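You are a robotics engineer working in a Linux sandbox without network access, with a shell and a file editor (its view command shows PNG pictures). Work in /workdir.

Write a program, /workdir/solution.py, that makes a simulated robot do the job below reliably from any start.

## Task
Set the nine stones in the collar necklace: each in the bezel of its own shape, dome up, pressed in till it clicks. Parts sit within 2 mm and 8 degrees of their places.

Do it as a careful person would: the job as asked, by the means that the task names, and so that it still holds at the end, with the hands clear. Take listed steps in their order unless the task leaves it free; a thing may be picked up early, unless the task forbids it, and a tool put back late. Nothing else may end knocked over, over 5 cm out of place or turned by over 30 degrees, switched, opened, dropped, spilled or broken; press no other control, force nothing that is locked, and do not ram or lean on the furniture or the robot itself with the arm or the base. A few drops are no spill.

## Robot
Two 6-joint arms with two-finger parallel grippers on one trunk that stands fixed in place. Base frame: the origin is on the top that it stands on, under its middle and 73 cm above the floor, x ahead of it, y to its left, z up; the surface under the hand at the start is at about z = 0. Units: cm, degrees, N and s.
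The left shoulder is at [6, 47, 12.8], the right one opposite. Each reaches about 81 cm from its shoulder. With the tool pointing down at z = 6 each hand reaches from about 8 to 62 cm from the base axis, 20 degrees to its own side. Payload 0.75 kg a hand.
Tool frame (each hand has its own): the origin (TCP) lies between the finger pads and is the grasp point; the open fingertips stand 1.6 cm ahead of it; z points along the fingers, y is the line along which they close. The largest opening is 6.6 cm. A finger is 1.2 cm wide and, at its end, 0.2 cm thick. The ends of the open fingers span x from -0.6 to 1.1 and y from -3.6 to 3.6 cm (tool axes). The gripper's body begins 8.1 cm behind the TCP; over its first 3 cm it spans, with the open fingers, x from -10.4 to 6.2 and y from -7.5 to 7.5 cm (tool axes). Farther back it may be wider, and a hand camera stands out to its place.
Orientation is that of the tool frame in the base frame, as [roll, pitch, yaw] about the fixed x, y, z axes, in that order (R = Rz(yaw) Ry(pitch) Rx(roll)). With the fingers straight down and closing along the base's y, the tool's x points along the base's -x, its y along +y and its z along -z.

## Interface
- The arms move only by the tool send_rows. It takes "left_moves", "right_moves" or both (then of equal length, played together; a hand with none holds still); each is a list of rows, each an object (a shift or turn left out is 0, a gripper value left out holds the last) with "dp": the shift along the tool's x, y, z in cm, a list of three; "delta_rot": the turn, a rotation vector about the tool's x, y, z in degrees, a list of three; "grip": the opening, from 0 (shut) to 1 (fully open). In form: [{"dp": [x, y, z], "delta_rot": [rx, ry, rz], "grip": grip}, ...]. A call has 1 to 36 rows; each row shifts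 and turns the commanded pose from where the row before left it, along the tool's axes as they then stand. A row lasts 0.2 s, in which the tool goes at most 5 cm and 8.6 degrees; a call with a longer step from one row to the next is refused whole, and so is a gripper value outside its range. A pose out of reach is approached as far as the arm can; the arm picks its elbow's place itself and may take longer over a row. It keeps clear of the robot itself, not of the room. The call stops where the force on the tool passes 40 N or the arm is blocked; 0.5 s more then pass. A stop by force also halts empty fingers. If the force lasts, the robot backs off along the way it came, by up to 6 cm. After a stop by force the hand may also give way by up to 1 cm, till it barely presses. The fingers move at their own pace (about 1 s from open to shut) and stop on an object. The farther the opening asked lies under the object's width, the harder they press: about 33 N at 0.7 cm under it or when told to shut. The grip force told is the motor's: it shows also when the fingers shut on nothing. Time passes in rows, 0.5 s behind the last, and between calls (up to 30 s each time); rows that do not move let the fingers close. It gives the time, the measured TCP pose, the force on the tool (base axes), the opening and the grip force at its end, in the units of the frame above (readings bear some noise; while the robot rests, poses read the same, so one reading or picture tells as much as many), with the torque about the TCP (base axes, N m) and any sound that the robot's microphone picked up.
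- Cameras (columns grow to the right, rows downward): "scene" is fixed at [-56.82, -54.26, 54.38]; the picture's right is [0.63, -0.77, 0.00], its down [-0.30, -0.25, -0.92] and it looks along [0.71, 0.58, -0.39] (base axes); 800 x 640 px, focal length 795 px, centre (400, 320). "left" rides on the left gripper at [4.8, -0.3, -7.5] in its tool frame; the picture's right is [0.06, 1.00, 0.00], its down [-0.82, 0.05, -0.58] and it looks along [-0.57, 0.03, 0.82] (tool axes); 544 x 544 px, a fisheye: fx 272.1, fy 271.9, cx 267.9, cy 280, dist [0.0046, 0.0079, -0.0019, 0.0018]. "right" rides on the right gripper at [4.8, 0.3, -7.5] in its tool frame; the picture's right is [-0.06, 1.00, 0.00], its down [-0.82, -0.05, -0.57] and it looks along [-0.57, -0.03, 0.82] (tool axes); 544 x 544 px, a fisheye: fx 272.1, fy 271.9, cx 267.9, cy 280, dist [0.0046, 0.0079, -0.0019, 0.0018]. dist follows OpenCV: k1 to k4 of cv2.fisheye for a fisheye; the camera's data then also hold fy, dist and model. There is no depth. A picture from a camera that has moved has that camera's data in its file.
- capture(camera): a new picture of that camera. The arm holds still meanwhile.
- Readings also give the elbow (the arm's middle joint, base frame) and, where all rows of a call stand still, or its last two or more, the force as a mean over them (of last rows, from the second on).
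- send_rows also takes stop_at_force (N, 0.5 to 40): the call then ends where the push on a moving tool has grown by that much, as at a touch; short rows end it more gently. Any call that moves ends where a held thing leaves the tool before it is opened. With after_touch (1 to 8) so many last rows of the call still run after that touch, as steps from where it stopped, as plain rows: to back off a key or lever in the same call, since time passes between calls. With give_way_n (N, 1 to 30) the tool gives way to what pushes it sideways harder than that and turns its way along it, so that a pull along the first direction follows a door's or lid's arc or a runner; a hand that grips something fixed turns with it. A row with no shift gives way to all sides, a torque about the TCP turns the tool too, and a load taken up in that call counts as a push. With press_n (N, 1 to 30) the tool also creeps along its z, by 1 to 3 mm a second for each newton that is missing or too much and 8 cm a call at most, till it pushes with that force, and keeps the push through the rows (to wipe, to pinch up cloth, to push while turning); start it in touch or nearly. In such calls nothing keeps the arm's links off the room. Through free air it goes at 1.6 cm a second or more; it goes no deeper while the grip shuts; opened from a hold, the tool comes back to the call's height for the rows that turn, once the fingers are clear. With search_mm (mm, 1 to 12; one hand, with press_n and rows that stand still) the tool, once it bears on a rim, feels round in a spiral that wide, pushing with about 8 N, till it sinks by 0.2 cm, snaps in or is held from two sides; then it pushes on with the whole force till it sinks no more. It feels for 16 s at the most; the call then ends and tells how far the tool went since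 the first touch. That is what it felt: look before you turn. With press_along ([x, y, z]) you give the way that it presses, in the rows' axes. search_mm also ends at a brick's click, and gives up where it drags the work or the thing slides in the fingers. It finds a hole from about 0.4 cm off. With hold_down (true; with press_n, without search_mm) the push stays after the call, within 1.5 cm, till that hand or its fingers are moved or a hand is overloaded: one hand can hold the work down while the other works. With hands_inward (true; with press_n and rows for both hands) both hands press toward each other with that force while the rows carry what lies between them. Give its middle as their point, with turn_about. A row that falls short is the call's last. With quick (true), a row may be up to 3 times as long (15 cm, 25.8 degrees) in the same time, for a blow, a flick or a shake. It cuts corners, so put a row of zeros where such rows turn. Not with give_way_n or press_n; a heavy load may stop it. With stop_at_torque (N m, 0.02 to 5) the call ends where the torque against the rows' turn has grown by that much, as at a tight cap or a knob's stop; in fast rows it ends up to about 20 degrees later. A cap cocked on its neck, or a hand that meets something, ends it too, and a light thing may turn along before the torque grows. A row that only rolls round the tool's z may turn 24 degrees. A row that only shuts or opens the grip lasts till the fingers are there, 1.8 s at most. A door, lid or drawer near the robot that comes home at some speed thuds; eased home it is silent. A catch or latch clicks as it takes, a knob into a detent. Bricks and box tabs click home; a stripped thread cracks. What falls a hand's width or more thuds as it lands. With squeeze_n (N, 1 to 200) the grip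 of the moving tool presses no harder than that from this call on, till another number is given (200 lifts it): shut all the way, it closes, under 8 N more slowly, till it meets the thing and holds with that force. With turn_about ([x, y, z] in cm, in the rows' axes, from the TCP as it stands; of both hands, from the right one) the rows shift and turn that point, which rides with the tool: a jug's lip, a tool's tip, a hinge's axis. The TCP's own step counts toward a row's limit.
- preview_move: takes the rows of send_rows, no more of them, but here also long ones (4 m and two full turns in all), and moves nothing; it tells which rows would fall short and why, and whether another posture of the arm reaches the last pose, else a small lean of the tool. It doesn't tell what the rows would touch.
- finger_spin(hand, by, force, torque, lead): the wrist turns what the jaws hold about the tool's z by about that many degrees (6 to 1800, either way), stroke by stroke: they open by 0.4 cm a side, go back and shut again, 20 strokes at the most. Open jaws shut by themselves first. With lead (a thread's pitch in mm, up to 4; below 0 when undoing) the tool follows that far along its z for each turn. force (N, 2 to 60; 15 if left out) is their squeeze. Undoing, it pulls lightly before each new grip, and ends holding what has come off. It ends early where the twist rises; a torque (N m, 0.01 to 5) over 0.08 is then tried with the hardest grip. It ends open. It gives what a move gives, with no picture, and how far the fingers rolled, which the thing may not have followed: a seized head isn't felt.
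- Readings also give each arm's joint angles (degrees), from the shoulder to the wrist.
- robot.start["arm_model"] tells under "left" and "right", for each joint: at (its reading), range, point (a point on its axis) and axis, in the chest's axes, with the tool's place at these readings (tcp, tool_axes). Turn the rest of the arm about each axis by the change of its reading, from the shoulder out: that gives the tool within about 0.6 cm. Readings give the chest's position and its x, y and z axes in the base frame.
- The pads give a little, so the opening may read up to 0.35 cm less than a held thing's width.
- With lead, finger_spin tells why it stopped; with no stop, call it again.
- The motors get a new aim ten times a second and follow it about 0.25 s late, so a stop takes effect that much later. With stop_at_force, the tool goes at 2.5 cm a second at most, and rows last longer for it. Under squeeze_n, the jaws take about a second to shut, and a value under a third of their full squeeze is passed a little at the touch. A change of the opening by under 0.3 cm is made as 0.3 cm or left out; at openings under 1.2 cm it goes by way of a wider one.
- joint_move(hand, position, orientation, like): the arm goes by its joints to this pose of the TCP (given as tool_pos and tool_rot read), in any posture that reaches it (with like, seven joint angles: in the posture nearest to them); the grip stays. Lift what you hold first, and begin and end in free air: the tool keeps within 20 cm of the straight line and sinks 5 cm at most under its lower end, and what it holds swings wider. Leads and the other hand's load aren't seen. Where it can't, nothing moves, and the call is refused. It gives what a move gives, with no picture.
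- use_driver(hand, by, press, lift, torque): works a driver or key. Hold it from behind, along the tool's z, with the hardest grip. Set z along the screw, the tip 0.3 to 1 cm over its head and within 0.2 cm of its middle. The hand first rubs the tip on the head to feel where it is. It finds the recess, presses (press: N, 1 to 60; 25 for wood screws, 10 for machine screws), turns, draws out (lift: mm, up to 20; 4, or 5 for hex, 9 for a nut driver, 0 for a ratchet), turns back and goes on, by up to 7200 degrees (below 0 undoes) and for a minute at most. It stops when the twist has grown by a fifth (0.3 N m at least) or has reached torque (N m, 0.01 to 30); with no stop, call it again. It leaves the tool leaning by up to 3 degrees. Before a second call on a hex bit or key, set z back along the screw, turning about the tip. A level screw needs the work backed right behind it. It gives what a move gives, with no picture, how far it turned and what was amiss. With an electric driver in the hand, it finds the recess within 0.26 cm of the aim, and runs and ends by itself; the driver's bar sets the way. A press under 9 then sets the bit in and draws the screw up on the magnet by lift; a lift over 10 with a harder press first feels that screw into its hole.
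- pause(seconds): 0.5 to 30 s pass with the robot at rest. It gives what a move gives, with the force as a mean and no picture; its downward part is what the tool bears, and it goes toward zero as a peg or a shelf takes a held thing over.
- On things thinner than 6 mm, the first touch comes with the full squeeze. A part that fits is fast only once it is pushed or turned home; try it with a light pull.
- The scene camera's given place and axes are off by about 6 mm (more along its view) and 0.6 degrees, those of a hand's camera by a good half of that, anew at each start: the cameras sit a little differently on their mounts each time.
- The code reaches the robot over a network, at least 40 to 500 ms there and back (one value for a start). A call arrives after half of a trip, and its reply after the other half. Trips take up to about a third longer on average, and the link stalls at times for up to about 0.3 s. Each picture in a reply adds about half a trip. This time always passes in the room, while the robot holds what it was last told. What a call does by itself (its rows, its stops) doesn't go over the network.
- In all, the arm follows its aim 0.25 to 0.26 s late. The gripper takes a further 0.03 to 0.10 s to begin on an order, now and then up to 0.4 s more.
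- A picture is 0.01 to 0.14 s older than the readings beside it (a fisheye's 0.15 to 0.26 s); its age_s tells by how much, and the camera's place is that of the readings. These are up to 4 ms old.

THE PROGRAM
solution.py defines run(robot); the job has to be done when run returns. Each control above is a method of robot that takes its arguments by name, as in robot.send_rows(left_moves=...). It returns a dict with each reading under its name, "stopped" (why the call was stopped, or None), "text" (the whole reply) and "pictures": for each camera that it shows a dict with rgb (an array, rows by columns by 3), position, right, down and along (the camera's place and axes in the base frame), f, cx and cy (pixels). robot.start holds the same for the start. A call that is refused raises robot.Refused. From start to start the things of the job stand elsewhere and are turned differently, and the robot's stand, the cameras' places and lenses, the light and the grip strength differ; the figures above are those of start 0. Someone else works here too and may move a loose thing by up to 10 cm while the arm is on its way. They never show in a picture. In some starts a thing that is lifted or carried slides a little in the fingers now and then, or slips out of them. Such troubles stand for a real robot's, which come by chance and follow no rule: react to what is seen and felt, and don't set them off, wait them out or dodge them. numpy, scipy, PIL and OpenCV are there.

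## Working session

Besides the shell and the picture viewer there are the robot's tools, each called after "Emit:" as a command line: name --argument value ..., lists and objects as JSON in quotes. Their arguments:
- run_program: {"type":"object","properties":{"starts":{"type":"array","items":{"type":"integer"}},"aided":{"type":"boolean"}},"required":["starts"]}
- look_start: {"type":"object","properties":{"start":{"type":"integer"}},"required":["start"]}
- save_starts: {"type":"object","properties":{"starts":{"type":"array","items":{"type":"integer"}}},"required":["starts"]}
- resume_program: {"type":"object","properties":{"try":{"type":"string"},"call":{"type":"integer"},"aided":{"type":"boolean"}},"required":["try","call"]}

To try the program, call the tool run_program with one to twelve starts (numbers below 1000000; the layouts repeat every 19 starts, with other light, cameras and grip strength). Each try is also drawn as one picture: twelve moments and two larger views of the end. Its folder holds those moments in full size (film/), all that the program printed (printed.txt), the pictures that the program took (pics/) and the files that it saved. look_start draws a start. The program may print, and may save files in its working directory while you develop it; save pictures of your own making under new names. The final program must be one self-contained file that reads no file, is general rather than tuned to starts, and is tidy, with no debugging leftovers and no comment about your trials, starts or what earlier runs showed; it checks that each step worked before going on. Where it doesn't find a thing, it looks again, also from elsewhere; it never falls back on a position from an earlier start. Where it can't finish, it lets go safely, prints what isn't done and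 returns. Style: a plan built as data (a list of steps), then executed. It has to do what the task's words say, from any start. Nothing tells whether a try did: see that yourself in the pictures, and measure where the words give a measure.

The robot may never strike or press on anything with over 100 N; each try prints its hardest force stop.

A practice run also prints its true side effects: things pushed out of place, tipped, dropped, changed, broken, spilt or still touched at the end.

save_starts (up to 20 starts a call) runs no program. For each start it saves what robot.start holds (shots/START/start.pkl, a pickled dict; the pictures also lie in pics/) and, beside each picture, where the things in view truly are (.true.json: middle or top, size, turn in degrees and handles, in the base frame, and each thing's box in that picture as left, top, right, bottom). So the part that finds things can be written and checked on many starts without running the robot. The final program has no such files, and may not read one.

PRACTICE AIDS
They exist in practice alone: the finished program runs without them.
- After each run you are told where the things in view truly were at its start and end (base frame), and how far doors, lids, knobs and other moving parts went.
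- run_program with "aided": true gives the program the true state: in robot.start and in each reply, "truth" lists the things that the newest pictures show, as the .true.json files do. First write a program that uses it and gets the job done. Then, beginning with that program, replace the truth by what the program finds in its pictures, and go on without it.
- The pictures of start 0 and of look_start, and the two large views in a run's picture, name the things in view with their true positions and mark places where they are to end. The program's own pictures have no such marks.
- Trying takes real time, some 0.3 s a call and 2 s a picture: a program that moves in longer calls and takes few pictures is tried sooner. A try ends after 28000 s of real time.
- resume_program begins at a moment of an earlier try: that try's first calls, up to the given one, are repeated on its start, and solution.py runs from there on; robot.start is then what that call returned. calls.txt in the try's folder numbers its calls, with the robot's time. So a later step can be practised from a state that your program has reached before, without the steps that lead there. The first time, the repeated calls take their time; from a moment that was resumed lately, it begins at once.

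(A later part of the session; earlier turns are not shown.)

```bash
cd /workdir; ls dev; cat dev/build.sh; cat dev/p1_geometry.py; cat dev/logwrap.py
```

```text
an1.py
an2.py
an3.py
an4.py
an5.py
ba.py
ba0.pkl
ba1.pkl
ba2.py
build.sh
cal.py
cal2.py
calpics.pkl
clean.py
col.py
e1.py
e2.py
e3.py
explib.py
fg.py
fing.pkl
kin.py
logwrap.py
mkres.py
mot.py
p1_geometry.py
p2_vision.py
p3_arm.py
p4_job.py
plot.py
st.py
stone.pkl
t1.py
t2.py
vis.py
x1.py
x2.py
x3.py
x4.py
x5.py
#!/bin/bash
# build.sh [final | extra.py]
cd /workdir/dev
cat p1_geometry.py p2_vision.py p3_arm.py p4_job.py > clean.py
cp clean.py ../solution.py
if [ "$1" != final ]; then
  [ -n "$1" ] && cat $1 >> ../solution.py
  echo "_STEPS='find_necklace calibrate find_stones pick_up line_up press_in check_seat recover put_down press_home inspect'.split()" >> ../solution.py
  cat logwrap.py >> ../solution.py
fi
python3 -m py_compile ../solution.py && wc -l ../solution.py
"""Set nine stones in the bezels of a collar necklace.

The necklace's outline serves as the reference: fitted to the hand cameras' pictures, it gives each
arm's true pose, from which the errors of the arm's readings are worked out. A stone is found by its
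colour, measured by its outline, gripped by its wall, measured again in the fingers right over its
bezel, lowered in and pressed till it clicks.

Lengths are in cm, angles in degrees, forces in N. A pose is a 4 x 4 matrix; a twist is a shift and a
rotation vector, six numbers.
"""
from dataclasses import dataclass, field

import cv2
import numpy as np
from scipy import ndimage, optimize
from scipy.interpolate import CubicSpline
from scipy.spatial.transform import Rotation


# ---------------------------------------------------------------------------------------------------
# Poses

def pose(shift=(0, 0, 0), turn=(0, 0, 0)):
    matrix = np.eye(4)
    matrix[:3, :3] = cv2.Rodrigues(np.radians(np.asarray(turn, float)))[0]
    matrix[:3, 3] = shift
    return matrix


def level(shift, yaw=0.0):
    return pose(shift, (0, 0, yaw))


def from_twist(twist):
    return pose(twist[:3], twist[3:])


def to_twist(matrix):
    return np.r_[matrix[:3, 3], Rotation.from_matrix(matrix[:3, :3]).as_rotvec(degrees=True)]


def inverse(matrix):
    return np.linalg.inv(matrix)


def transform(matrix, points):
    return np.asarray(points) @ matrix[:3, :3].T + matrix[:3, 3]


def yaw_of(matrix):
    return np.degrees(np.arctan2(matrix[1, 0], matrix[0, 0]))


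def tilt_of(matrix):
    return np.degrees(np.arccos(np.clip(matrix[2, 2], -1, 1)))


def wrap(angle, period=360.0):
    return (angle + period / 2) % period - period / 2


def raised(matrix, by):
    return pose((0, 0, by)) @ matrix


def at_height(matrix, z):
    return raised(matrix, z - matrix[2, 3])


def apart(a, b):
    """Level distance between two poses."""
    return np.linalg.norm(a[:2, 3] - b[:2, 3])


def unit(vectors):
    return vectors / np.maximum(np.linalg.norm(vectors, axis=-1, keepdims=True), 1e-9)


def across(vectors):
    """Plane vectors, turned clockwise by a right angle."""
    return np.stack([vectors[..., 1], -vectors[..., 0]], -1)


def with_z(xy, z):
    return np.c_[xy, np.broadcast_to(z, len(xy))]


FACE_DOWN = pose(turn=(180, 0, 0))


# ---------------------------------------------------------------------------------------------------
# Shapes of the parts. A stone's frame lies in the middle of its flat foot. The necklace's frame lies
# on the table under the middle of its pad, with x towards the clasp; a set stone has the same axes.

STONE_WALL, STONE_HEIGHT = 0.94, 1.4
BOARD_TOP, BOARD_RIM, PAD_TOP, PLATE_TOP, BEZEL_RIM, SEAT = 0.9, 1.2, 2.4, 2.69, 3.0, 2.6
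PAD_HALF = np.array([10.0, 10.8])
BEZEL_PLAY = 0.045
COLOUR_FRINGE = 0.014  # a stone's colour ends this far inside its true outline


def circle(count):
    angles = np.arange(count) * 2 * np.pi / count
    return np.c_[np.cos(angles), np.sin(angles)]


def rounded_polygon(sides, apothem, corner):
    angles = (np.arange(sides)[:, None] + 0.5) * 2 * np.pi / sides
    centres = (apothem - corner) / np.cos(np.pi / sides) * np.exp(1j * angles)
    points = (centres + corner * np.exp(1j * (angles + np.linspace(-1, 1, 5) * np.pi / sides))).ravel()
    return np.c_[points.real, points.imag]


def teardrop():
    radii = [1.679, 1.455, 1.245, 1.191, 1.251, 1.409, 1.563, 1.608, 1.598]
    spline = CubicSpline(np.arange(17) * np.pi / 8, radii + radii[-2::-1], bc_type="periodic")
    return circle(48) * spline(np.arange(48) * np.pi / 24)[:, None]


def trace(loop, spacing):
    """Walks round a closed polygon: each point's two corners, its share of the second, its normal."""
    edges = np.roll(loop, -1, 0) - loop
    lengths = np.linalg.norm(edges, axis=1)
    ends = np.r_[0, np.cumsum(lengths)]
    along = np.arange(0, ends[-1], spacing)
    first = np.searchsorted(ends, along, "right") - 1
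    share = ((along - ends[first]) / lengths[first])[:, None]
    normals = across(unit(edges[first]))
    normals *= np.sign(np.sum((loop[first] - loop.mean(0)) * normals, axis=1))[:, None]
    return first, (first + 1) % len(loop), share, normals


@dataclass(eq=False)
class Shape:
    name: str
    outline: np.ndarray
    period: float  # the turn after which it looks the same
    hues: tuple
    grip_yaws: range  # directions, in its frame, that the tool's x may take
    grip_x: float = 0.0  # where it is widest
    mesh: np.ndarray = field(init=False)

    def __post_init__(self):
        seen = self.outline - COLOUR_FRINGE * unit(self.outline)
        rings = [with_z(seen, 0.0)]
        for angle in np.radians([0, 30, 45, 60, 89]):
            z = STONE_WALL + (STONE_HEIGHT - STONE_WALL) * np.sin(angle) ** 1.43
            rings.append(with_z(seen * (0.505 + 0.495 * np.cos(angle) ** 1.43), z))
        self.mesh = np.vstack(rings)

    @property
    def radius(self):
        return np.linalg.norm(self.outline, axis=1).mean()

    def width(self, grip_yaw):
        return np.ptp(self.outline @ level((0, 0, 0), grip_yaw)[:2, 1])


TEARDROP = Shape("teardrop", teardrop(), 360, (155, 198), range(0, 360, 180), -0.45)
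OVAL = Shape("oval", circle(48) * [1.25, 0.9], 180, (-15, 20), range(0, 360, 180))
SQUARE = Shape("square", rounded_polygon(4, 0.9, 0.33), 90, (208, 242), range(0, 360, 90))
HEXAGON = Shape("hexagonal", rounded_polygon(6, 0.95, 0.09), 60, (36, 66), range(30, 360, 60))
ROUND = Shape("round", circle(48) * 0.85, 15, (248, 305), range(0, 360, 15))
SHAPES = (TEARDROP, OVAL, SQUARE, HEXAGON, ROUND)


@dataclass(eq=False)
class Bezel:
    shape: Shape
    x: float
    y: float

    @property
    def seat(self):
        return pose((self.x, self.y, SEAT))


BEZELS = [Bezel(TEARDROP, -5.821, 0.0)] + [
    Bezel(shape, x, side * y)
    for shape, x, y in ((OVAL, -4.663, 3.216), (SQUARE, -2.756, 5.754), (HEXAGON, -0.124, 7.25), (ROUND, 2.762, 7.607))
    for side in (1, -1)]


def plate_edges():
    """The outer and the inner arc of the collar's plate."""
    outer, inner = np.radians(np.linspace(75, 285, 106)), np.radians(np.linspace(85, 275, 76))
    bulge = 1 + 0.013 * np.cos(3 * outer) + 0.003 * np.cos(4 * outer)
    return (np.c_[1.775 + 10.015 * bulge * np.cos(outer), 9.014 * bulge * np.sin(outer)],
            np.c_[2.537 + 5.84 * np.cos(inner), 6.306 * np.sin(inner)])


def necklace_edges(empty_bezels):
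    """Rows of x, y, the direction from light to dark, the height seen from either side, and a weight."""
    parts = []

    def add(xy, to_dark, z_from_light, z_from_dark, weight):
        parts.append(np.c_[xy, to_dark, np.tile([z_from_light, z_from_dark, weight], (len(xy), 1))])

    for arc, side in zip(plate_edges(), (1, -1)):
        add(arc, side * across(unit(np.gradient(arc, axis=0))), PLATE_TOP, 2.62, 1.0)
    for bezel in empty_bezels:
        outline = bezel.shape.outline
        first, second, share, normals = trace(outline, 0.2)
        xy = outline[first] * (1 - share) + outline[second] * share + BEZEL_PLAY * normals
        add(xy + [bezel.x, bezel.y], -normals, BEZEL_RIM, 2.95, 0.7)
    for normal in np.array([[1, 0], [0, 1], [-1, 0], [0, -1]]):
        xy = (normal + np.linspace(-0.9, 0.9, 40)[:, None] * across(normal)) * PAD_HALF
        add(xy, np.tile(-normal, (len(xy), 1)), 0.87, 2.22, 0.3)
    return np.vstack(parts)


# A finger, in the tool's frame with y counted from its pad: the two corners of its tip, and a point on
# each of the two long edges that the hand's camera sees.
FINGER = np.array([[0.882, 0.005, 1.6], [-0.14, -0.017, 1.6], [1.493, 1.7, -1.795], [-1.799, 0.446, -3.0]])
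FINGERTIP = np.array([0.3, 0.0, 1.6])
FULL_OPENING = 6.6




# ---- development wrapper
import pickle as _pickle, time as _time, traceback as _tb
class _Log:
    def __init__(s,r):
        s._r=r; s.start=r.start; s.Refused=r.Refused; s.log=[]; s.tag=''; s.t0=_time.time(); s.clock=0
    def __getattr__(s,name):
        def f(**k):
            t=_time.time()
            o=getattr(s._r,name)(**k)
            s.clock=o.get('clock',s.clock)
            s.log.append(dict(name=name,tag=s.tag,args=k,out=o,wall=_time.time()-t))
            if name!='capture':
                extra=[l for l in o['text'].split('\n') if not l.startswith(('clock','left_','right_','chest','left joints','right joints'))]
                if extra or o.get('stopped'): print('   #%d TEXT'%len(s.log),extra,o.get('stopped'))
            return o
        return f
    def note(s,**k):
        if s.log: s.log[-1].setdefault('notes',{}).update(k)
_R=[None]
def _patch(owner,name,after=None,before=None):
    f=getattr(owner,name) if not isinstance(owner,dict) else owner[name]
    def g(*a,**k):
        c=before(*a,**k) if before else None
        r=f(*a,**k)
        if after: after(r,c,*a,**k)
        return r
    if isinstance(owner,dict): owner[name]=g
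    else: setattr(owner,name,g)
def _n(): return '#%d t=%.0f'%(len(_R[0].log),_R[0].clock)
def _move_after(r,c,s,hand,*a,**k):
    e=to_twist(s.hand@inverse(hand)); e[:3]=s.hand[:3,3]-hand[:3,3]
    _R[0].note(hand=s.hand,target=hand,q=s.joints,q0=c[0],goal=c[1],aimq=s.aimed_joints,bias=s.bias.copy(),friction=s.friction.copy(),bias0=c[2],friction0=c[3])
    print('  ',_n(),s.side[0],'move',hand[:3,3],'%.0f'%yaw_of(hand),'err',e,'dq',c[1]-c[0],'short',c[1]-s.joints,'F',np.array(s.reply[s.side+'_wrist_force']),'w',s.opening)
_patch(Arm,'move',_move_after,lambda s,hand,*a,**k:(s.joints.copy(),s.without_sticking(s.joints_for(hand)),s.bias.copy(),s.friction.copy()))
def _send_after(r,c,s,rows,**k):
    if k or len(rows)<3: print('  ',_n(),s.side[0],'send',k,rows[0],'hand',to_twist(s.hand),'moved',s.hand[:3,3]-c[:3,3],'F',np.array(s.reply[s.side+'_wrist_force']),'w',s.opening,s.reply[s.side+'_gripper_force'])
_patch(Arm,'send',_send_after,lambda s,*a,**k:s.hand)
_patch(Arm,'calibrate',lambda r,c,s,N,fit:print('  ',_n(),s.side[0],'calib pts',fit.points,'match %.2f'%fit.match,'pred miss',c,'errors',s.errors),lambda s,N,fit:to_twist(inverse(fit.pose)@inverse(s.hand@inverse(HAND)@s.mount)@N))
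_patch(Arm,'measure_mount',lambda r,c,s,d:print('  ',_n(),s.side[0],'mount',s.mount[:3,3],[(round(f.match,2),inverse(f.pose)[:3,3]) for f in s.finger_fits[-1:]]))
def _look_after(r,c,s): _R[0].note(camera=r.camera,mount=s.mount.copy(),opening=s.opening,hand=s.hand,q=s.joints)
_patch(Arm,'look',_look_after)
def _fs_after(r,c,picture,shape,guess,sigmas,*a):
    if sigmas[0]<1 or sigmas[2]<0.1: print('  ',_n(),'fit_stone',shape.name,'match %.2f'%r.match,'vs guess',to_twist(inverse(guess)@r.pose),'world',to_twist(picture.camera@r.pose))
_patch(globals(),'fit_stone',_fs_after)
def _step_before(name):
    def f(job,*a):
        o=a[0] if a else None
        _R[0].tag=name
        print(_n(),'STEP',name,getattr(o,'side',''),*((o.stone.shape.name,o.arm.side,o.stone.pose[:3,3],'bezel',o.bezel.x,o.bezel.y) if isinstance(o,Order) else ()))
    return f
def _step_after(r,c,job,*a):
    o=a[0] if a else None
    _R[0].note(necklace=job.necklace,held=getattr(o,'held',None),empty=[BEZELS.index(b) for b in job.empty])
    if o is None and job.necklace is not None: print('    necklace',to_twist(job.necklace),'loose',[(s.shape.name[0],s.pose[:3,3]) for s in job.loose])
    if isinstance(o,Order) and o.held is not None: print('    held',to_twist(o.held))
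for _s in _STEPS:
    if hasattr(Job,_s): _patch(Job,_s,_step_after,_step_before(_s))
_run=run
def run(robot):
    np.set_printoptions(precision=2,suppress=True,linewidth=250)
    r=_R[0]=_Log(robot)
    try: _run(r)
    except Exception: _tb.print_exc(file=__import__('sys').stdout)
    finally:
        print('wall',round(_time.time()-r.t0),'in pictures',round(sum(e['wall'] for e in r.log if e['name']=='capture')),'n',sum(e['name']=='capture' for e in r.log),'in moves',round(sum(e['wall'] for e in r.log if e['name']!='capture')),'clock',r.clock)
        _pickle.dump(dict(start=robot.start,log=r.log),open('log.pkl','wb'))
```

```bash
cd /workdir; cat dev/p2_vision.py
```

```text
# ---------------------------------------------------------------------------------------------------
# Pictures

def camera_pose(data):
    matrix = pose(data["position"])
    matrix[:3, :3] = Rotation.from_matrix(np.array([data["right"], data["down"], data["along"]]).T).as_matrix()
    return matrix


class Picture:
    """A picture with its lens, the pose it is taken to have, and the fingers' outline if they show."""

    def __init__(self, data, camera, mount=None, opening=None):
        self.rgb = np.asarray(data["rgb"], np.float32)
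        self.camera = camera
        self.focal = np.array([data["f"], data.get("fy", data["f"])])
        self.centre = np.array([data["cx"], data["cy"]])
        self.fisheye = np.r_[data["dist"][::-1], 1] if data.get("model") == "fisheye" else None
        self.grey = self.rgb.min(2)
        red, green, blue = np.moveaxis(self.rgb, 2, 0)
        self.chroma = np.stack([0.707 * (red - green), 0.408 * (red + green - 2 * blue)])
        self.tips = None
        if mount is not None:
            corners = (FINGER[0] + [0, opening / 2, 0]) * [[1, -1, 1], [1, 1, 1]]
            self.tips = self.pixels(transform(inverse(mount), corners))

    def pixels(self, points):
        """Where points of the camera's frame show."""
        xy, z = points[..., :2], points[..., 2:]
        if self.fisheye is None:
            return xy / z * self.focal + self.centre
        angle = np.arctan2(np.linalg.norm(xy, axis=-1, keepdims=True), z)
        return unit(xy) * angle * np.polyval(self.fisheye, angle ** 2) * self.focal + self.centre

    def project(self, points):
        return self.pixels(transform(inverse(self.camera), points))

    def point_at(self, pixel, z):
        """The point at height z that shows at this pixel, or None above the horizon."""
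        xy = (np.asarray(pixel) - self.centre) / self.focal
        ray = np.r_[xy, 1]
        if self.fisheye is not None:
            angle = np.linalg.norm(xy)
            for _ in range(5):
                angle = np.linalg.norm(xy) / np.polyval(self.fisheye, angle ** 2)
            ray = np.r_[unit(xy) * np.sin(angle), np.cos(angle)]
        ray = self.camera[:3, :3] @ unit(ray)
        return None if ray[2] > -0.15 else self.camera[:3, 3] + ray * (z - self.camera[2, 3]) / ray[2]

    def shows(self, pixels, between_fingers=False):
        """Which pixels lie in the picture and are not covered by the fingers."""
        u, v = pixels[..., 0], pixels[..., 1]
        height, width = self.grey.shape
        inside = (u > 4) & (v > 4) & (u < width - 5) & (v < height - 5)
        if self.fisheye is not None:
            inside &= np.linalg.norm(pixels - self.centre, axis=-1) < 1.075 * self.focal[0]
        if self.tips is not None:
            (left, left_v), (right, right_v) = self.tips
            outside = np.maximum(np.maximum(left - u, u - right), 0)
            free = v < np.interp(u, [left, right], [left_v, right_v]) - 7 + np.minimum(0.36 * outside, 40)
            inside &= free | (between_fingers & (u > left) & (u < right) & (v < left_v + 150))
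        return inside


def sample(image, pixels):
    return ndimage.map_coordinates(image, [pixels[..., 1], pixels[..., 0]], order=1, mode="nearest")


def profiles(image, pixels, normals, reach):
    """The image along each normal, in quarter pixels and a little beyond the reach."""
    steps = np.arange(-reach - 2, reach + 2.01, 0.25)
    line = pixels[:, None] + normals[:, None] * steps[:, None]
    return sum(sample(image, line + side * across(normals)[:, None]) for side in (-1, 0, 1)) / 3


def steepest_fall(values, reach, least):
    """Where each profile falls fastest, counted from its middle, and whether that is a clear edge."""
    steps = np.arange(-reach - 2, reach + 2.01, 0.25)
    fall = -4 * ndimage.gaussian_filter1d(values, 3, axis=1, order=1)
    peak = np.zeros(fall.shape, bool)
    peak[:, 8:-8] = (fall[:, 8:-8] >= fall[:, 7:-9]) & (fall[:, 8:-8] > fall[:, 9:-7])
    best = np.clip(np.argmax(np.where(peak, fall * np.exp(-0.35 * (steps / reach) ** 2), 0), axis=1), 1, None)
    rows = np.arange(len(best))
    before, top, after = fall[rows, best - 1], fall[rows, best], fall[rows, best + 1]
    offset = steps[best] + 0.125 * (before - after) / np.minimum(before - 2 * top + after, -1e-6)
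    return offset, peak[rows, best] & (top > least)


@dataclass
class Fit:
    pose: np.ndarray  # in the camera's frame
    spread: np.ndarray  # covariance of a twist in the thing's own frame
    points: int  # outline points that should show
    match: float  # the share of them that lie on an edge


def fit_outline(picture, guess, sigmas, find_edges, reaches):
    """Moves a thing's pose in the camera's frame till its outline lies on the picture's edges.

    find_edges(pose, reach) gives the outline's points in the thing's frame, and for each its normal in
    the picture, the offset of the nearest edge, whether there is one, and a weight. sigmas tell how
    sure the guess is, as a twist in the thing's frame.
    """
    twist, prior = np.zeros(6), np.diag(1 / np.square(sigmas))
    for reach in reaches:
        points, normals, offsets, found, weights = find_edges(guess @ from_twist(twist), reach)
        if found.sum() < 8:
            return Fit(guess, np.linalg.inv(prior), len(points), 0.0)

        def along_normals(at):
            return np.sum(picture.pixels(transform(guess @ from_twist(at), points)) * normals, axis=1)

        edges = along_normals(twist) + offsets
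        for _ in range(4):
            now = along_normals(twist)
            slopes = np.stack([(along_normals(twist + 1e-4 * axis) - now) / 1e-4 for axis in np.eye(6)], 1)
            trust = found * weights / (1 + (4 * (edges - now) / reach) ** 2)
            normal_matrix = slopes.T @ (slopes * trust[:, None]) + prior
            twist = twist + np.linalg.solve(normal_matrix, slopes.T @ (trust * (edges - now)) - prior @ twist)
    match = np.mean(found & (abs(edges - along_normals(twist)) < 0.8))
    return Fit(guess @ from_twist(twist), np.linalg.inv(normal_matrix), len(points), match)


def edge_normals(picture, seen_pose, points, tangents):
    """Pixels of points on edges, and the edges' normals there."""
    pixels = picture.pixels(transform(seen_pose, points))
    return pixels, across(unit(picture.pixels(transform(seen_pose, points + 0.01 * tangents)) - pixels))


def fit_fingers(picture, mount, opening):
    """The tool's pose in the frame of its own camera, from the fingers' outline."""
    points, tangents = [], []
    for side in (-1, 1):
        corners = (FINGER + [0, opening / 2, 0]) * [1, side, 1]
        for start, end, count, margin in ((2, 0, 24, 0.06), (0, 1, 8, 0.2), (1, 3, 24, 0.06)):
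            edge = corners[end] - corners[start]
            points.append(corners[start] + np.linspace(margin, 1 - margin, count)[:, None] * edge)
            tangents.append(np.tile(side * edge, (count, 1)))
    points, tangents = np.vstack(points), np.vstack(tangents)
    brightness = picture.rgb.mean(2)

    def find_edges(tool, reach):
        pixels, normals = edge_normals(picture, tool, points, tangents)
        return (points, normals, *steepest_fall(profiles(brightness, pixels, normals, reach), reach, 5), 1.0)

    fits = [fit_outline(picture, inverse(mount) @ pose((x, 0, 0)), [1, 1, 1, 0.01, 0.01, 0.01], find_edges,
                        (20, 12, 7, 4, 2, 2)) for x in (0, -0.5, 0.5)]
    return max(fits, key=lambda fit: fit.match)


def visible_edges(picture, seen_pose, edges):
    """Those of the necklace's edges that should show: points, directions to the dark side, weights."""
    from_dark = np.sum((inverse(seen_pose)[:2, 3] - edges[:, :2]) * edges[:, 2:4], axis=1) > 0
    points = with_z(edges[:, :2], np.where(from_dark, edges[:, 5], edges[:, 4]))
    shown = picture.shows(picture.pixels(transform(seen_pose, points)))
    return points[shown], edges[shown, 2:4], edges[shown, 6]


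def fit_necklace(picture, necklace, edges, doubt):
    """The necklace's pose in the camera's frame; doubt is how far, in cm, the guess may be off."""
    guess = inverse(picture.camera) @ necklace
    colourful = cv2.dilate(np.uint8(np.linalg.norm(picture.chroma, axis=0) > 35), np.ones((9, 9), np.uint8))
    smooth = ndimage.gaussian_filter(picture.grey, 2.5)

    def contrast(seen_pose):
        points, to_dark, _ = visible_edges(picture, seen_pose, edges[::2])
        light, dark = (sample(smooth, picture.pixels(transform(seen_pose, points + with_z(side * to_dark, 0))))
                       for side in (-0.25, 0.25))
        return np.clip(light - dark, -40, 40).sum()

    def find_edges(seen_pose, reach):
        points, to_dark, weights = visible_edges(picture, seen_pose, edges)
        pixels, normals = edge_normals(picture, seen_pose, points, with_z(across(to_dark), 0))
        bare = sample(colourful, pixels) == 0
        offsets, found = steepest_fall(profiles(picture.grey, pixels, normals, reach), reach, 4)
        return points[bare], normals[bare], offsets[bare], found[bare], weights[bare]

    if doubt < 0.5:
        return fit_outline(picture, guess, [1, 1, 1, 3, 3, 3], find_edges, (6, 4, 3, 2, 2))
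    grid = np.arange(-doubt, doubt + 0.01, 0.3)
    starts = [max((guess @ level((x, y, z), yaw) for x in grid for y in grid), key=contrast)
              for z in (-0.8, 0.8) for yaw in (-3, 3)]
    fits = [fit_outline(picture, start, [2, 2, 2, 4, 4, 4], find_edges, (12, 9, 7, 5, 4, 3, 3, 2, 2)) for start in starts]
    return max(fits, key=lambda fit: fit.match * fit.points)


def search_necklace(picture):
    """Roughly where on the table the necklace lies, and how well its pattern matches there."""
    cell, half = 0.3, 42
    xs, ys = np.arange(-5, 62, cell), np.arange(-55, 55, cell)
    table = np.stack([*np.meshgrid(xs, ys, indexing="ij"), np.full((len(xs), len(ys)), PLATE_TOP)], -1)
    pixels = picture.project(table)
    shown = picture.shows(pixels, between_fingers=True)
    brightness = np.log(sample(picture.rgb.mean(2), pixels) + 20)
    plan = np.where(shown, brightness, brightness[shown].mean()).astype(np.float32)
    outer, inner = plate_edges()
    pad = PAD_HALF * [[1, 1], [1, -1], [-1, -1], [-1, 1]]
    areas = [(pad, 0), (np.vstack([outer, inner[::-1]]), 1)] + [(b.shape.outline + [b.x, b.y], 0) for b in BEZELS]
    best = (-1.0, None)
    for yaw in range(0, 360, 6):
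        pattern = np.ones((2 * half + 1, 2 * half + 1), np.float32)
        for polygon, value in areas:
            corners = polygon @ level((0, 0, 0), yaw)[:2, :2].T / cell + half
            cv2.fillPoly(pattern, [np.int32(np.round(corners[:, ::-1]))], value)
        scores = cv2.matchTemplate(plan, cv2.GaussianBlur(pattern, (0, 0), 1.2), cv2.TM_CCOEFF_NORMED)
        row, column = np.unravel_index(np.argmax(scores), scores.shape)
        if scores[row, column] > best[0]:
            best = (scores[row, column], level((xs[row + half], ys[column + half], 0), yaw))
    return best


def fit_stone(picture, shape, guess, sigmas, reaches=(6, 4, 2.5, 2)):
    """A stone's pose in the camera's frame, from the outline of its colour."""

    def find_edges(seen_pose, reach):
        corners = picture.pixels(transform(seen_pose, shape.mesh))
        hull = cv2.convexHull(np.float32(corners), returnPoints=False)[:, 0]
        first, second, share, normals = trace(corners[hull], 1.5)
        points = shape.mesh[hull[first]] * (1 - share) + shape.mesh[hull[second]] * share
        pixels = picture.pixels(transform(seen_pose, points))
        colours = np.stack([profiles(plane, pixels, normals, reach) for plane in picture.chroma], -1)
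        inner = [np.median(sample(plane, (pixels + pixels.mean(0)) / 2)) for plane in picture.chroma]
        towards_stone = unit(inner - colours[:, -1])
        return (points, normals, *steepest_fall(np.sum(colours * towards_stone[:, None], -1), reach, 2.5), 1.0)

    return fit_outline(picture, guess, sigmas, find_edges, reaches)


def colour_spots(picture, shape):
    """Points on the table where something of this stone's colour and size shows."""
    hue, saturation, value = np.moveaxis(cv2.cvtColor(cv2.blur(picture.rgb, (3, 3)) / 255, cv2.COLOR_RGB2HSV), 2, 0)
    low, high = shape.hues
    mask = ((hue - low) % 360 < high - low) & (saturation > 0.27) & (value > 0.18)
    if shape in (OVAL, HEXAGON):
        wood = (hue > 25) & (hue < 45) & (saturation > 0.2) & (value > 0.3)
        wood_hue, wood_saturation = (np.median(hue[wood]), np.median(saturation[wood])) if wood.any() else (33, 0.4)
        if shape is OVAL:
            mask &= saturation > 0.38
        else:
            mask &= hue * saturation > 1.42 * wood_hue * wood_saturation
    mask = cv2.morphologyEx(np.uint8(mask), cv2.MORPH_OPEN, np.ones((3, 3), np.uint8))
    mask = cv2.morphologyEx(mask, cv2.MORPH_CLOSE, np.ones((5, 5), np.uint8))
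    spots = []
    for contour in cv2.findContours(mask, cv2.RETR_EXTERNAL, cv2.CHAIN_APPROX_NONE)[0]:
        hull = cv2.moments(cv2.convexHull(contour))
        if hull["m00"] < 12:
            continue
        pixel = np.array([hull["m10"], hull["m01"]]) / hull["m00"]
        point = picture.point_at(pixel, BOARD_TOP + 0.6)
        if point is not None and 0 < point[0] < 55 and abs(point[1]) < 50:
            expected = cv2.contourArea(cv2.convexHull(np.float32(picture.project(shape.mesh + point - [0, 0, 0.6]))))
            if 0.35 < hull["m00"] / expected < 1.9:
                spots.append(pixel)
    return spots


def measure_stone(picture, shape, pixel):
    """The pose of a stone that stands on its foot at this pixel, and how well its outline matches."""
    best = None
    for z in (BOARD_TOP, PAD_TOP):
        middle = picture.point_at(pixel, z + 0.55) - [0, 0, 0.55]
        for yaw in np.arange(0, shape.period, 30):
            guess = inverse(picture.camera) @ level(middle, yaw)
            fit = fit_stone(picture, shape, guess, [1, 1, 0.7, 0.3, 0.3, 0.1 if shape is ROUND else 30])
            if best is None or fit.match > best.match:
                best = fit
        if best.match > 0.85:
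            break
    return picture.camera @ best.pose, best.match
```

```bash
cd /workdir; cat dev/p3_arm.py
```

```text
# ---------------------------------------------------------------------------------------------------
# Arms. The hand's frame lies between the fingertips, with x towards the camera and z up the fingers.

HAND = pose(FINGERTIP) @ FACE_DOWN  # in the tool's frame
MOVING_JOINTS = [0, 1, 3, 4, 5, 6]  # of the seven that are read
FRICTION = np.array([0.3, 0.6, 0.47, 0.15, 0.15, 0.3])  # how far each joint trails its aim
STICKING = np.array([0.06, 0.06, 0.07, 0.04, 0.04, 0.2])  # a joint doesn't follow a smaller step
# What the readings may be off by: the six joints, the arm's stand and the hand on the wrist.
ERROR_SIGMAS = np.r_[1, 0.7, 1, 3, 3, 3, 3, 3, 1.2, 0.2, 0.2, 4, 0.15, 0.15, 0.15, 0.35, 0.35, 0.35]
SIGHTING_SIGMAS = np.array([0.03, 0.03, 0.04, 0.15, 0.15, 0.15])
ROW_SHIFT, ROW_TURN, MOST_ROWS = 3.2, 6.5, 36
STILL = {"dp": [0, 0, 0]}


class Trouble(Exception):
    """A step did not work."""


class Arm:
    """One arm: where its hand truly is, what its camera sees, and moves that allow for its friction."""

    def __init__(self, robot, side):
        self.robot, self.side = robot, side
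        self.sign = 1 if side == "left" else -1
        start, model = robot.start, robot.start["arm_model"][side]
        chest = pose(start["chest position"])
        chest[:3, :3] = np.transpose(start["chest axes"])
        self.zero = np.array(model["at"])[MOVING_JOINTS]
        self.limits = np.array(model["range"])[MOVING_JOINTS]
        self.pivots = transform(chest, model["point"])[MOVING_JOINTS]
        self.axes = unit(np.array(model["axis"])[MOVING_JOINTS] @ chest[:3, :3].T)
        self.tool = chest @ pose(model["tcp"])
        self.tool[:3, :3] = Rotation.from_matrix(chest[:3, :3] @ np.transpose(model["tool_axes"])).as_matrix()
        self.read(start)

        self.aim, self.aimed_joints = self.reading, self.joints.copy()
        self.bias, self.friction = np.zeros(6), FRICTION.copy()
        self.mount = inverse(self.reading) @ camera_pose(start["pictures"][side])
        self.finger_fits, self.sightings = [], []
        self.errors, self.centre = np.zeros(len(ERROR_SIGMAS)), np.eye(4)

    # Kinematics

    def chain(self, joints):
        """The tool's pose as it is read at these joint angles, and its change with each of them."""
        link, axes, pivots = np.eye(4), [], []
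        for axis, pivot, angle in zip(self.axes, self.pivots, joints - self.zero):
            axes.append(link[:3, :3] @ axis)
            pivots.append(transform(link, pivot))
            turn = pose(turn=axis * angle)
            turn[:3, 3] = pivot - turn[:3, :3] @ pivot
            link = link @ turn
        tool = link @ self.tool
        return tool, np.c_[np.radians(np.cross(axes, tool[:3, 3] - pivots)), axes].T

    def solve(self, tool, joints):
        """The joint angles, near the given ones, at which the tool is read at this pose."""
        for _ in range(40):
            now, slopes = self.chain(joints)
            miss = np.r_[tool[:3, 3] - now[:3, 3], to_twist(tool @ inverse(now))[3:]]
            step = np.linalg.solve(slopes.T @ slopes + 1e-6 * np.eye(6), slopes.T @ miss)
            joints = joints + step * 10 / max(abs(step).max(), 10)
            if abs(step).max() < 1e-4:
                break
        return joints

    def ends(self, errors):
        """What comes before and what after the chain of joints, to give the hand's true pose."""
        return self.centre @ from_twist(errors[6:12]) @ inverse(self.centre), from_twist(errors[12:]) @ HAND

    def hand_at(self, joints, errors):
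        before, after = self.ends(errors)
        return before @ self.chain(joints + errors[:6])[0] @ after

    def tool_for(self, hand):
        before, after = self.ends(self.errors)
        return inverse(before) @ hand @ inverse(after)

    def joints_for(self, hand):
        joints = self.solve(self.tool_for(hand), self.joints) - self.errors[:6]
        return np.r_[joints[:5], wrap(joints[5])]

    @property
    def hand(self):
        return self.hand_at(self.joints, self.errors)

    def spare_reach(self, hand):
        """How much farther the arm could stretch with its hand at this pose."""
        shoulder, elbow, wrist = self.pivots[[1, 2, 4]]
        there = transform(self.tool_for(hand) @ inverse(self.tool), wrist)
        return np.linalg.norm(elbow - shoulder) + np.linalg.norm(wrist - elbow) - np.linalg.norm(there - shoulder)

    def reaches(self, hand):
        if self.spare_reach(hand) < 0.6:
            return False
        joints = self.joints_for(hand)
        return bool(np.all((joints > self.limits[:, 0] + 4) & (joints < self.limits[:, 1] - 4)))

    # Seeing

    def picture(self, data):
        return Picture(data, self.hand @ inverse(HAND) @ self.mount, self.mount, self.opening)

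    def look(self):
        return self.picture(self.robot.capture(camera=self.side)["pictures"][self.side])

    def measure_mount(self, data):
        """Works out, from a picture of the open fingers, where the camera sits on the hand."""
        fit = fit_fingers(self.picture(data), self.mount, self.opening)
        if fit.match > 0.5:
            self.finger_fits.append(fit)
            self.mount[:3, 3] = np.average([inverse(fit.pose)[:3, 3] for fit in self.finger_fits], axis=0,
                                           weights=[fit.match ** 12 for fit in self.finger_fits])

    def calibrate(self, necklace, fit):
        """Adds a sighting of the necklace, and works out the readings' errors anew from all of them."""
        if not self.sightings:
            self.centre = necklace
        whiten = inverse(np.linalg.cholesky(fit.spread + np.diag(SIGHTING_SIGMAS ** 2)))
        self.sightings.append((self.joints, necklace, inverse(fit.pose), whiten))

        def misses(errors):
            rows = [errors / ERROR_SIGMAS]
            for joints, where, camera, weights in self.sightings:
                expected = inverse(self.hand_at(joints, errors) @ inverse(HAND) @ self.mount) @ where
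                rows.append(weights @ to_twist(camera @ expected))
            return np.concatenate(rows)

        self.errors = optimize.least_squares(misses, self.errors, loss="soft_l1", f_scale=2, ftol=1e-5).x

    # Moving

    def read(self, reply):
        self.reply = reply
        self.reading = pose(reply[f"{self.side}_tool_pos"])
        self.reading[:3, :3] = Rotation.from_euler("xyz", reply[f"{self.side}_tool_rot"], degrees=True).as_matrix()
        self.joints = self.solve(self.reading, np.array(reply[f"{self.side}_joint angles"])[MOVING_JOINTS])
        self.opening = reply[f"{self.side}_width"]

    def send(self, rows, **options):
        for first in range(0, len(rows), MOST_ROWS):
            self.read(self.robot.send_rows(**{f"{self.side}_moves": rows[first:first + MOST_ROWS]}, **options))
            if self.reply["stopped"]:
                self.take_aim_from_reading()
                raise Trouble(f"the {self.side} arm was stopped: {self.reply['stopped']}")

    def take_aim_from_reading(self):
        self.aimed_joints = self.joints + self.bias
        self.aim = self.chain(self.aimed_joints)[0]

    def row_to(self, joints):
        aim = self.chain(joints)[0]
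        step = to_twist(inverse(self.aim) @ aim)
        self.aim, self.aimed_joints = aim, joints
        return {"dp": step[:3].tolist(), "delta_rot": step[3:].tolist()}

    def path_to(self, goal):
        """Joint angles, a set for each row, that take the tool to the goal in a straight line."""
        unrolled = np.r_[np.ones(5), 0]
        start, end = self.chain(self.joints * unrolled)[0], self.chain(goal * unrolled)[0]
        shift, turn, roll = end[:3, 3] - start[:3, 3], to_twist(end @ inverse(start))[3:], goal[5] - self.joints[5]
        roll_axis = self.chain(self.joints)[1][3:, 5]
        size = max(np.linalg.norm(shift) / ROW_SHIFT, np.linalg.norm(turn + roll * roll_axis) / ROW_TURN)
        count = int(np.ceil(size + min(2, 8 * size)))
        paces = np.minimum(np.minimum(np.arange(count) + 1, count - np.arange(count)), 3)
        joints, path = self.joints * unrolled, []
        for share in np.cumsum(paces) / paces.sum():
            tool = pose(turn=share * turn) @ start
            tool[:3, 3] = start[:3, 3] + share * shift
            joints = self.solve(tool, joints)
            path.append(joints + (1 - unrolled) * (self.joints[5] + share * roll))
        return path

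    def without_sticking(self, goal):
        """Nearly the same place, reached with no joint making a step that it wouldn't follow."""
        slopes = self.chain(goal)[1] * np.array([1, 1, 0.5, 0.03, 0.03, 0.03])[:, None]
        step = wanted = goal - self.joints
        free = np.ones(6, bool)
        while np.any(small := free & (abs(step) < STICKING)):
            free[np.argmax(small)] = False
            step = np.zeros(6)
            step[free] = np.linalg.lstsq(slopes[:, free], slopes @ wanted, rcond=None)[0]
        return self.joints + step

    def move(self, hand, opening=None, touching=False):
        """Moves the hand to a true pose. Each joint's aim leads it by its friction, and eases off at the end."""
        if not self.reaches(hand):
            raise Trouble(f"the {self.side} arm doesn't reach {hand[:3, 3].round(1)}")
        goal = self.without_sticking(self.joints_for(hand))
        path = self.path_to(goal)
        rows, way, last, leading = [], np.zeros(6), self.joints, self.aimed_joints
        for joints in path:
            moved = abs(joints - last) > 0.9 * STICKING
            way, last = np.where(moved, np.sign(joints - last), way), np.where(moved, joints, last)
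            leading = np.where(way != 0, joints + self.bias + way * self.friction, leading)
            rows.append(self.row_to(leading))
        rows += [dict(STILL), dict(STILL), self.row_to(leading - 0.7 * way * self.friction)]
        if opening is not None:
            rows[0]["grip"] = min(opening / FULL_OPENING, 1)
        self.send(rows)
        if not touching:
            short = np.where(way != 0, goal - self.joints, 0)
            self.bias += 0.8 * short
            self.friction = np.clip(self.friction + 0.1 * way * np.clip(short, -0.3, 0.3), FRICTION / 2, FRICTION * 2)

    def miss(self, hand):
        """How far the hand is from a pose: sideways, in height and in angle."""
        twist = to_twist(inverse(hand) @ self.hand)
        return np.linalg.norm(twist[:2]), abs(twist[2]), np.linalg.norm(twist[3:])

    def settle(self, hand, within, opening=None):
        """Moves the hand to a pose, and corrects till it is there."""
        for _ in range(6):
            self.move(hand, opening)
            sideways, height, angle = self.miss(hand)
            if sideways < within and height < 2.5 * within and angle < 30 * within:
                return
            opening = None

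    def grip(self, opening):
        self.send([{"grip": min(opening / FULL_OPENING, 1)}])
```

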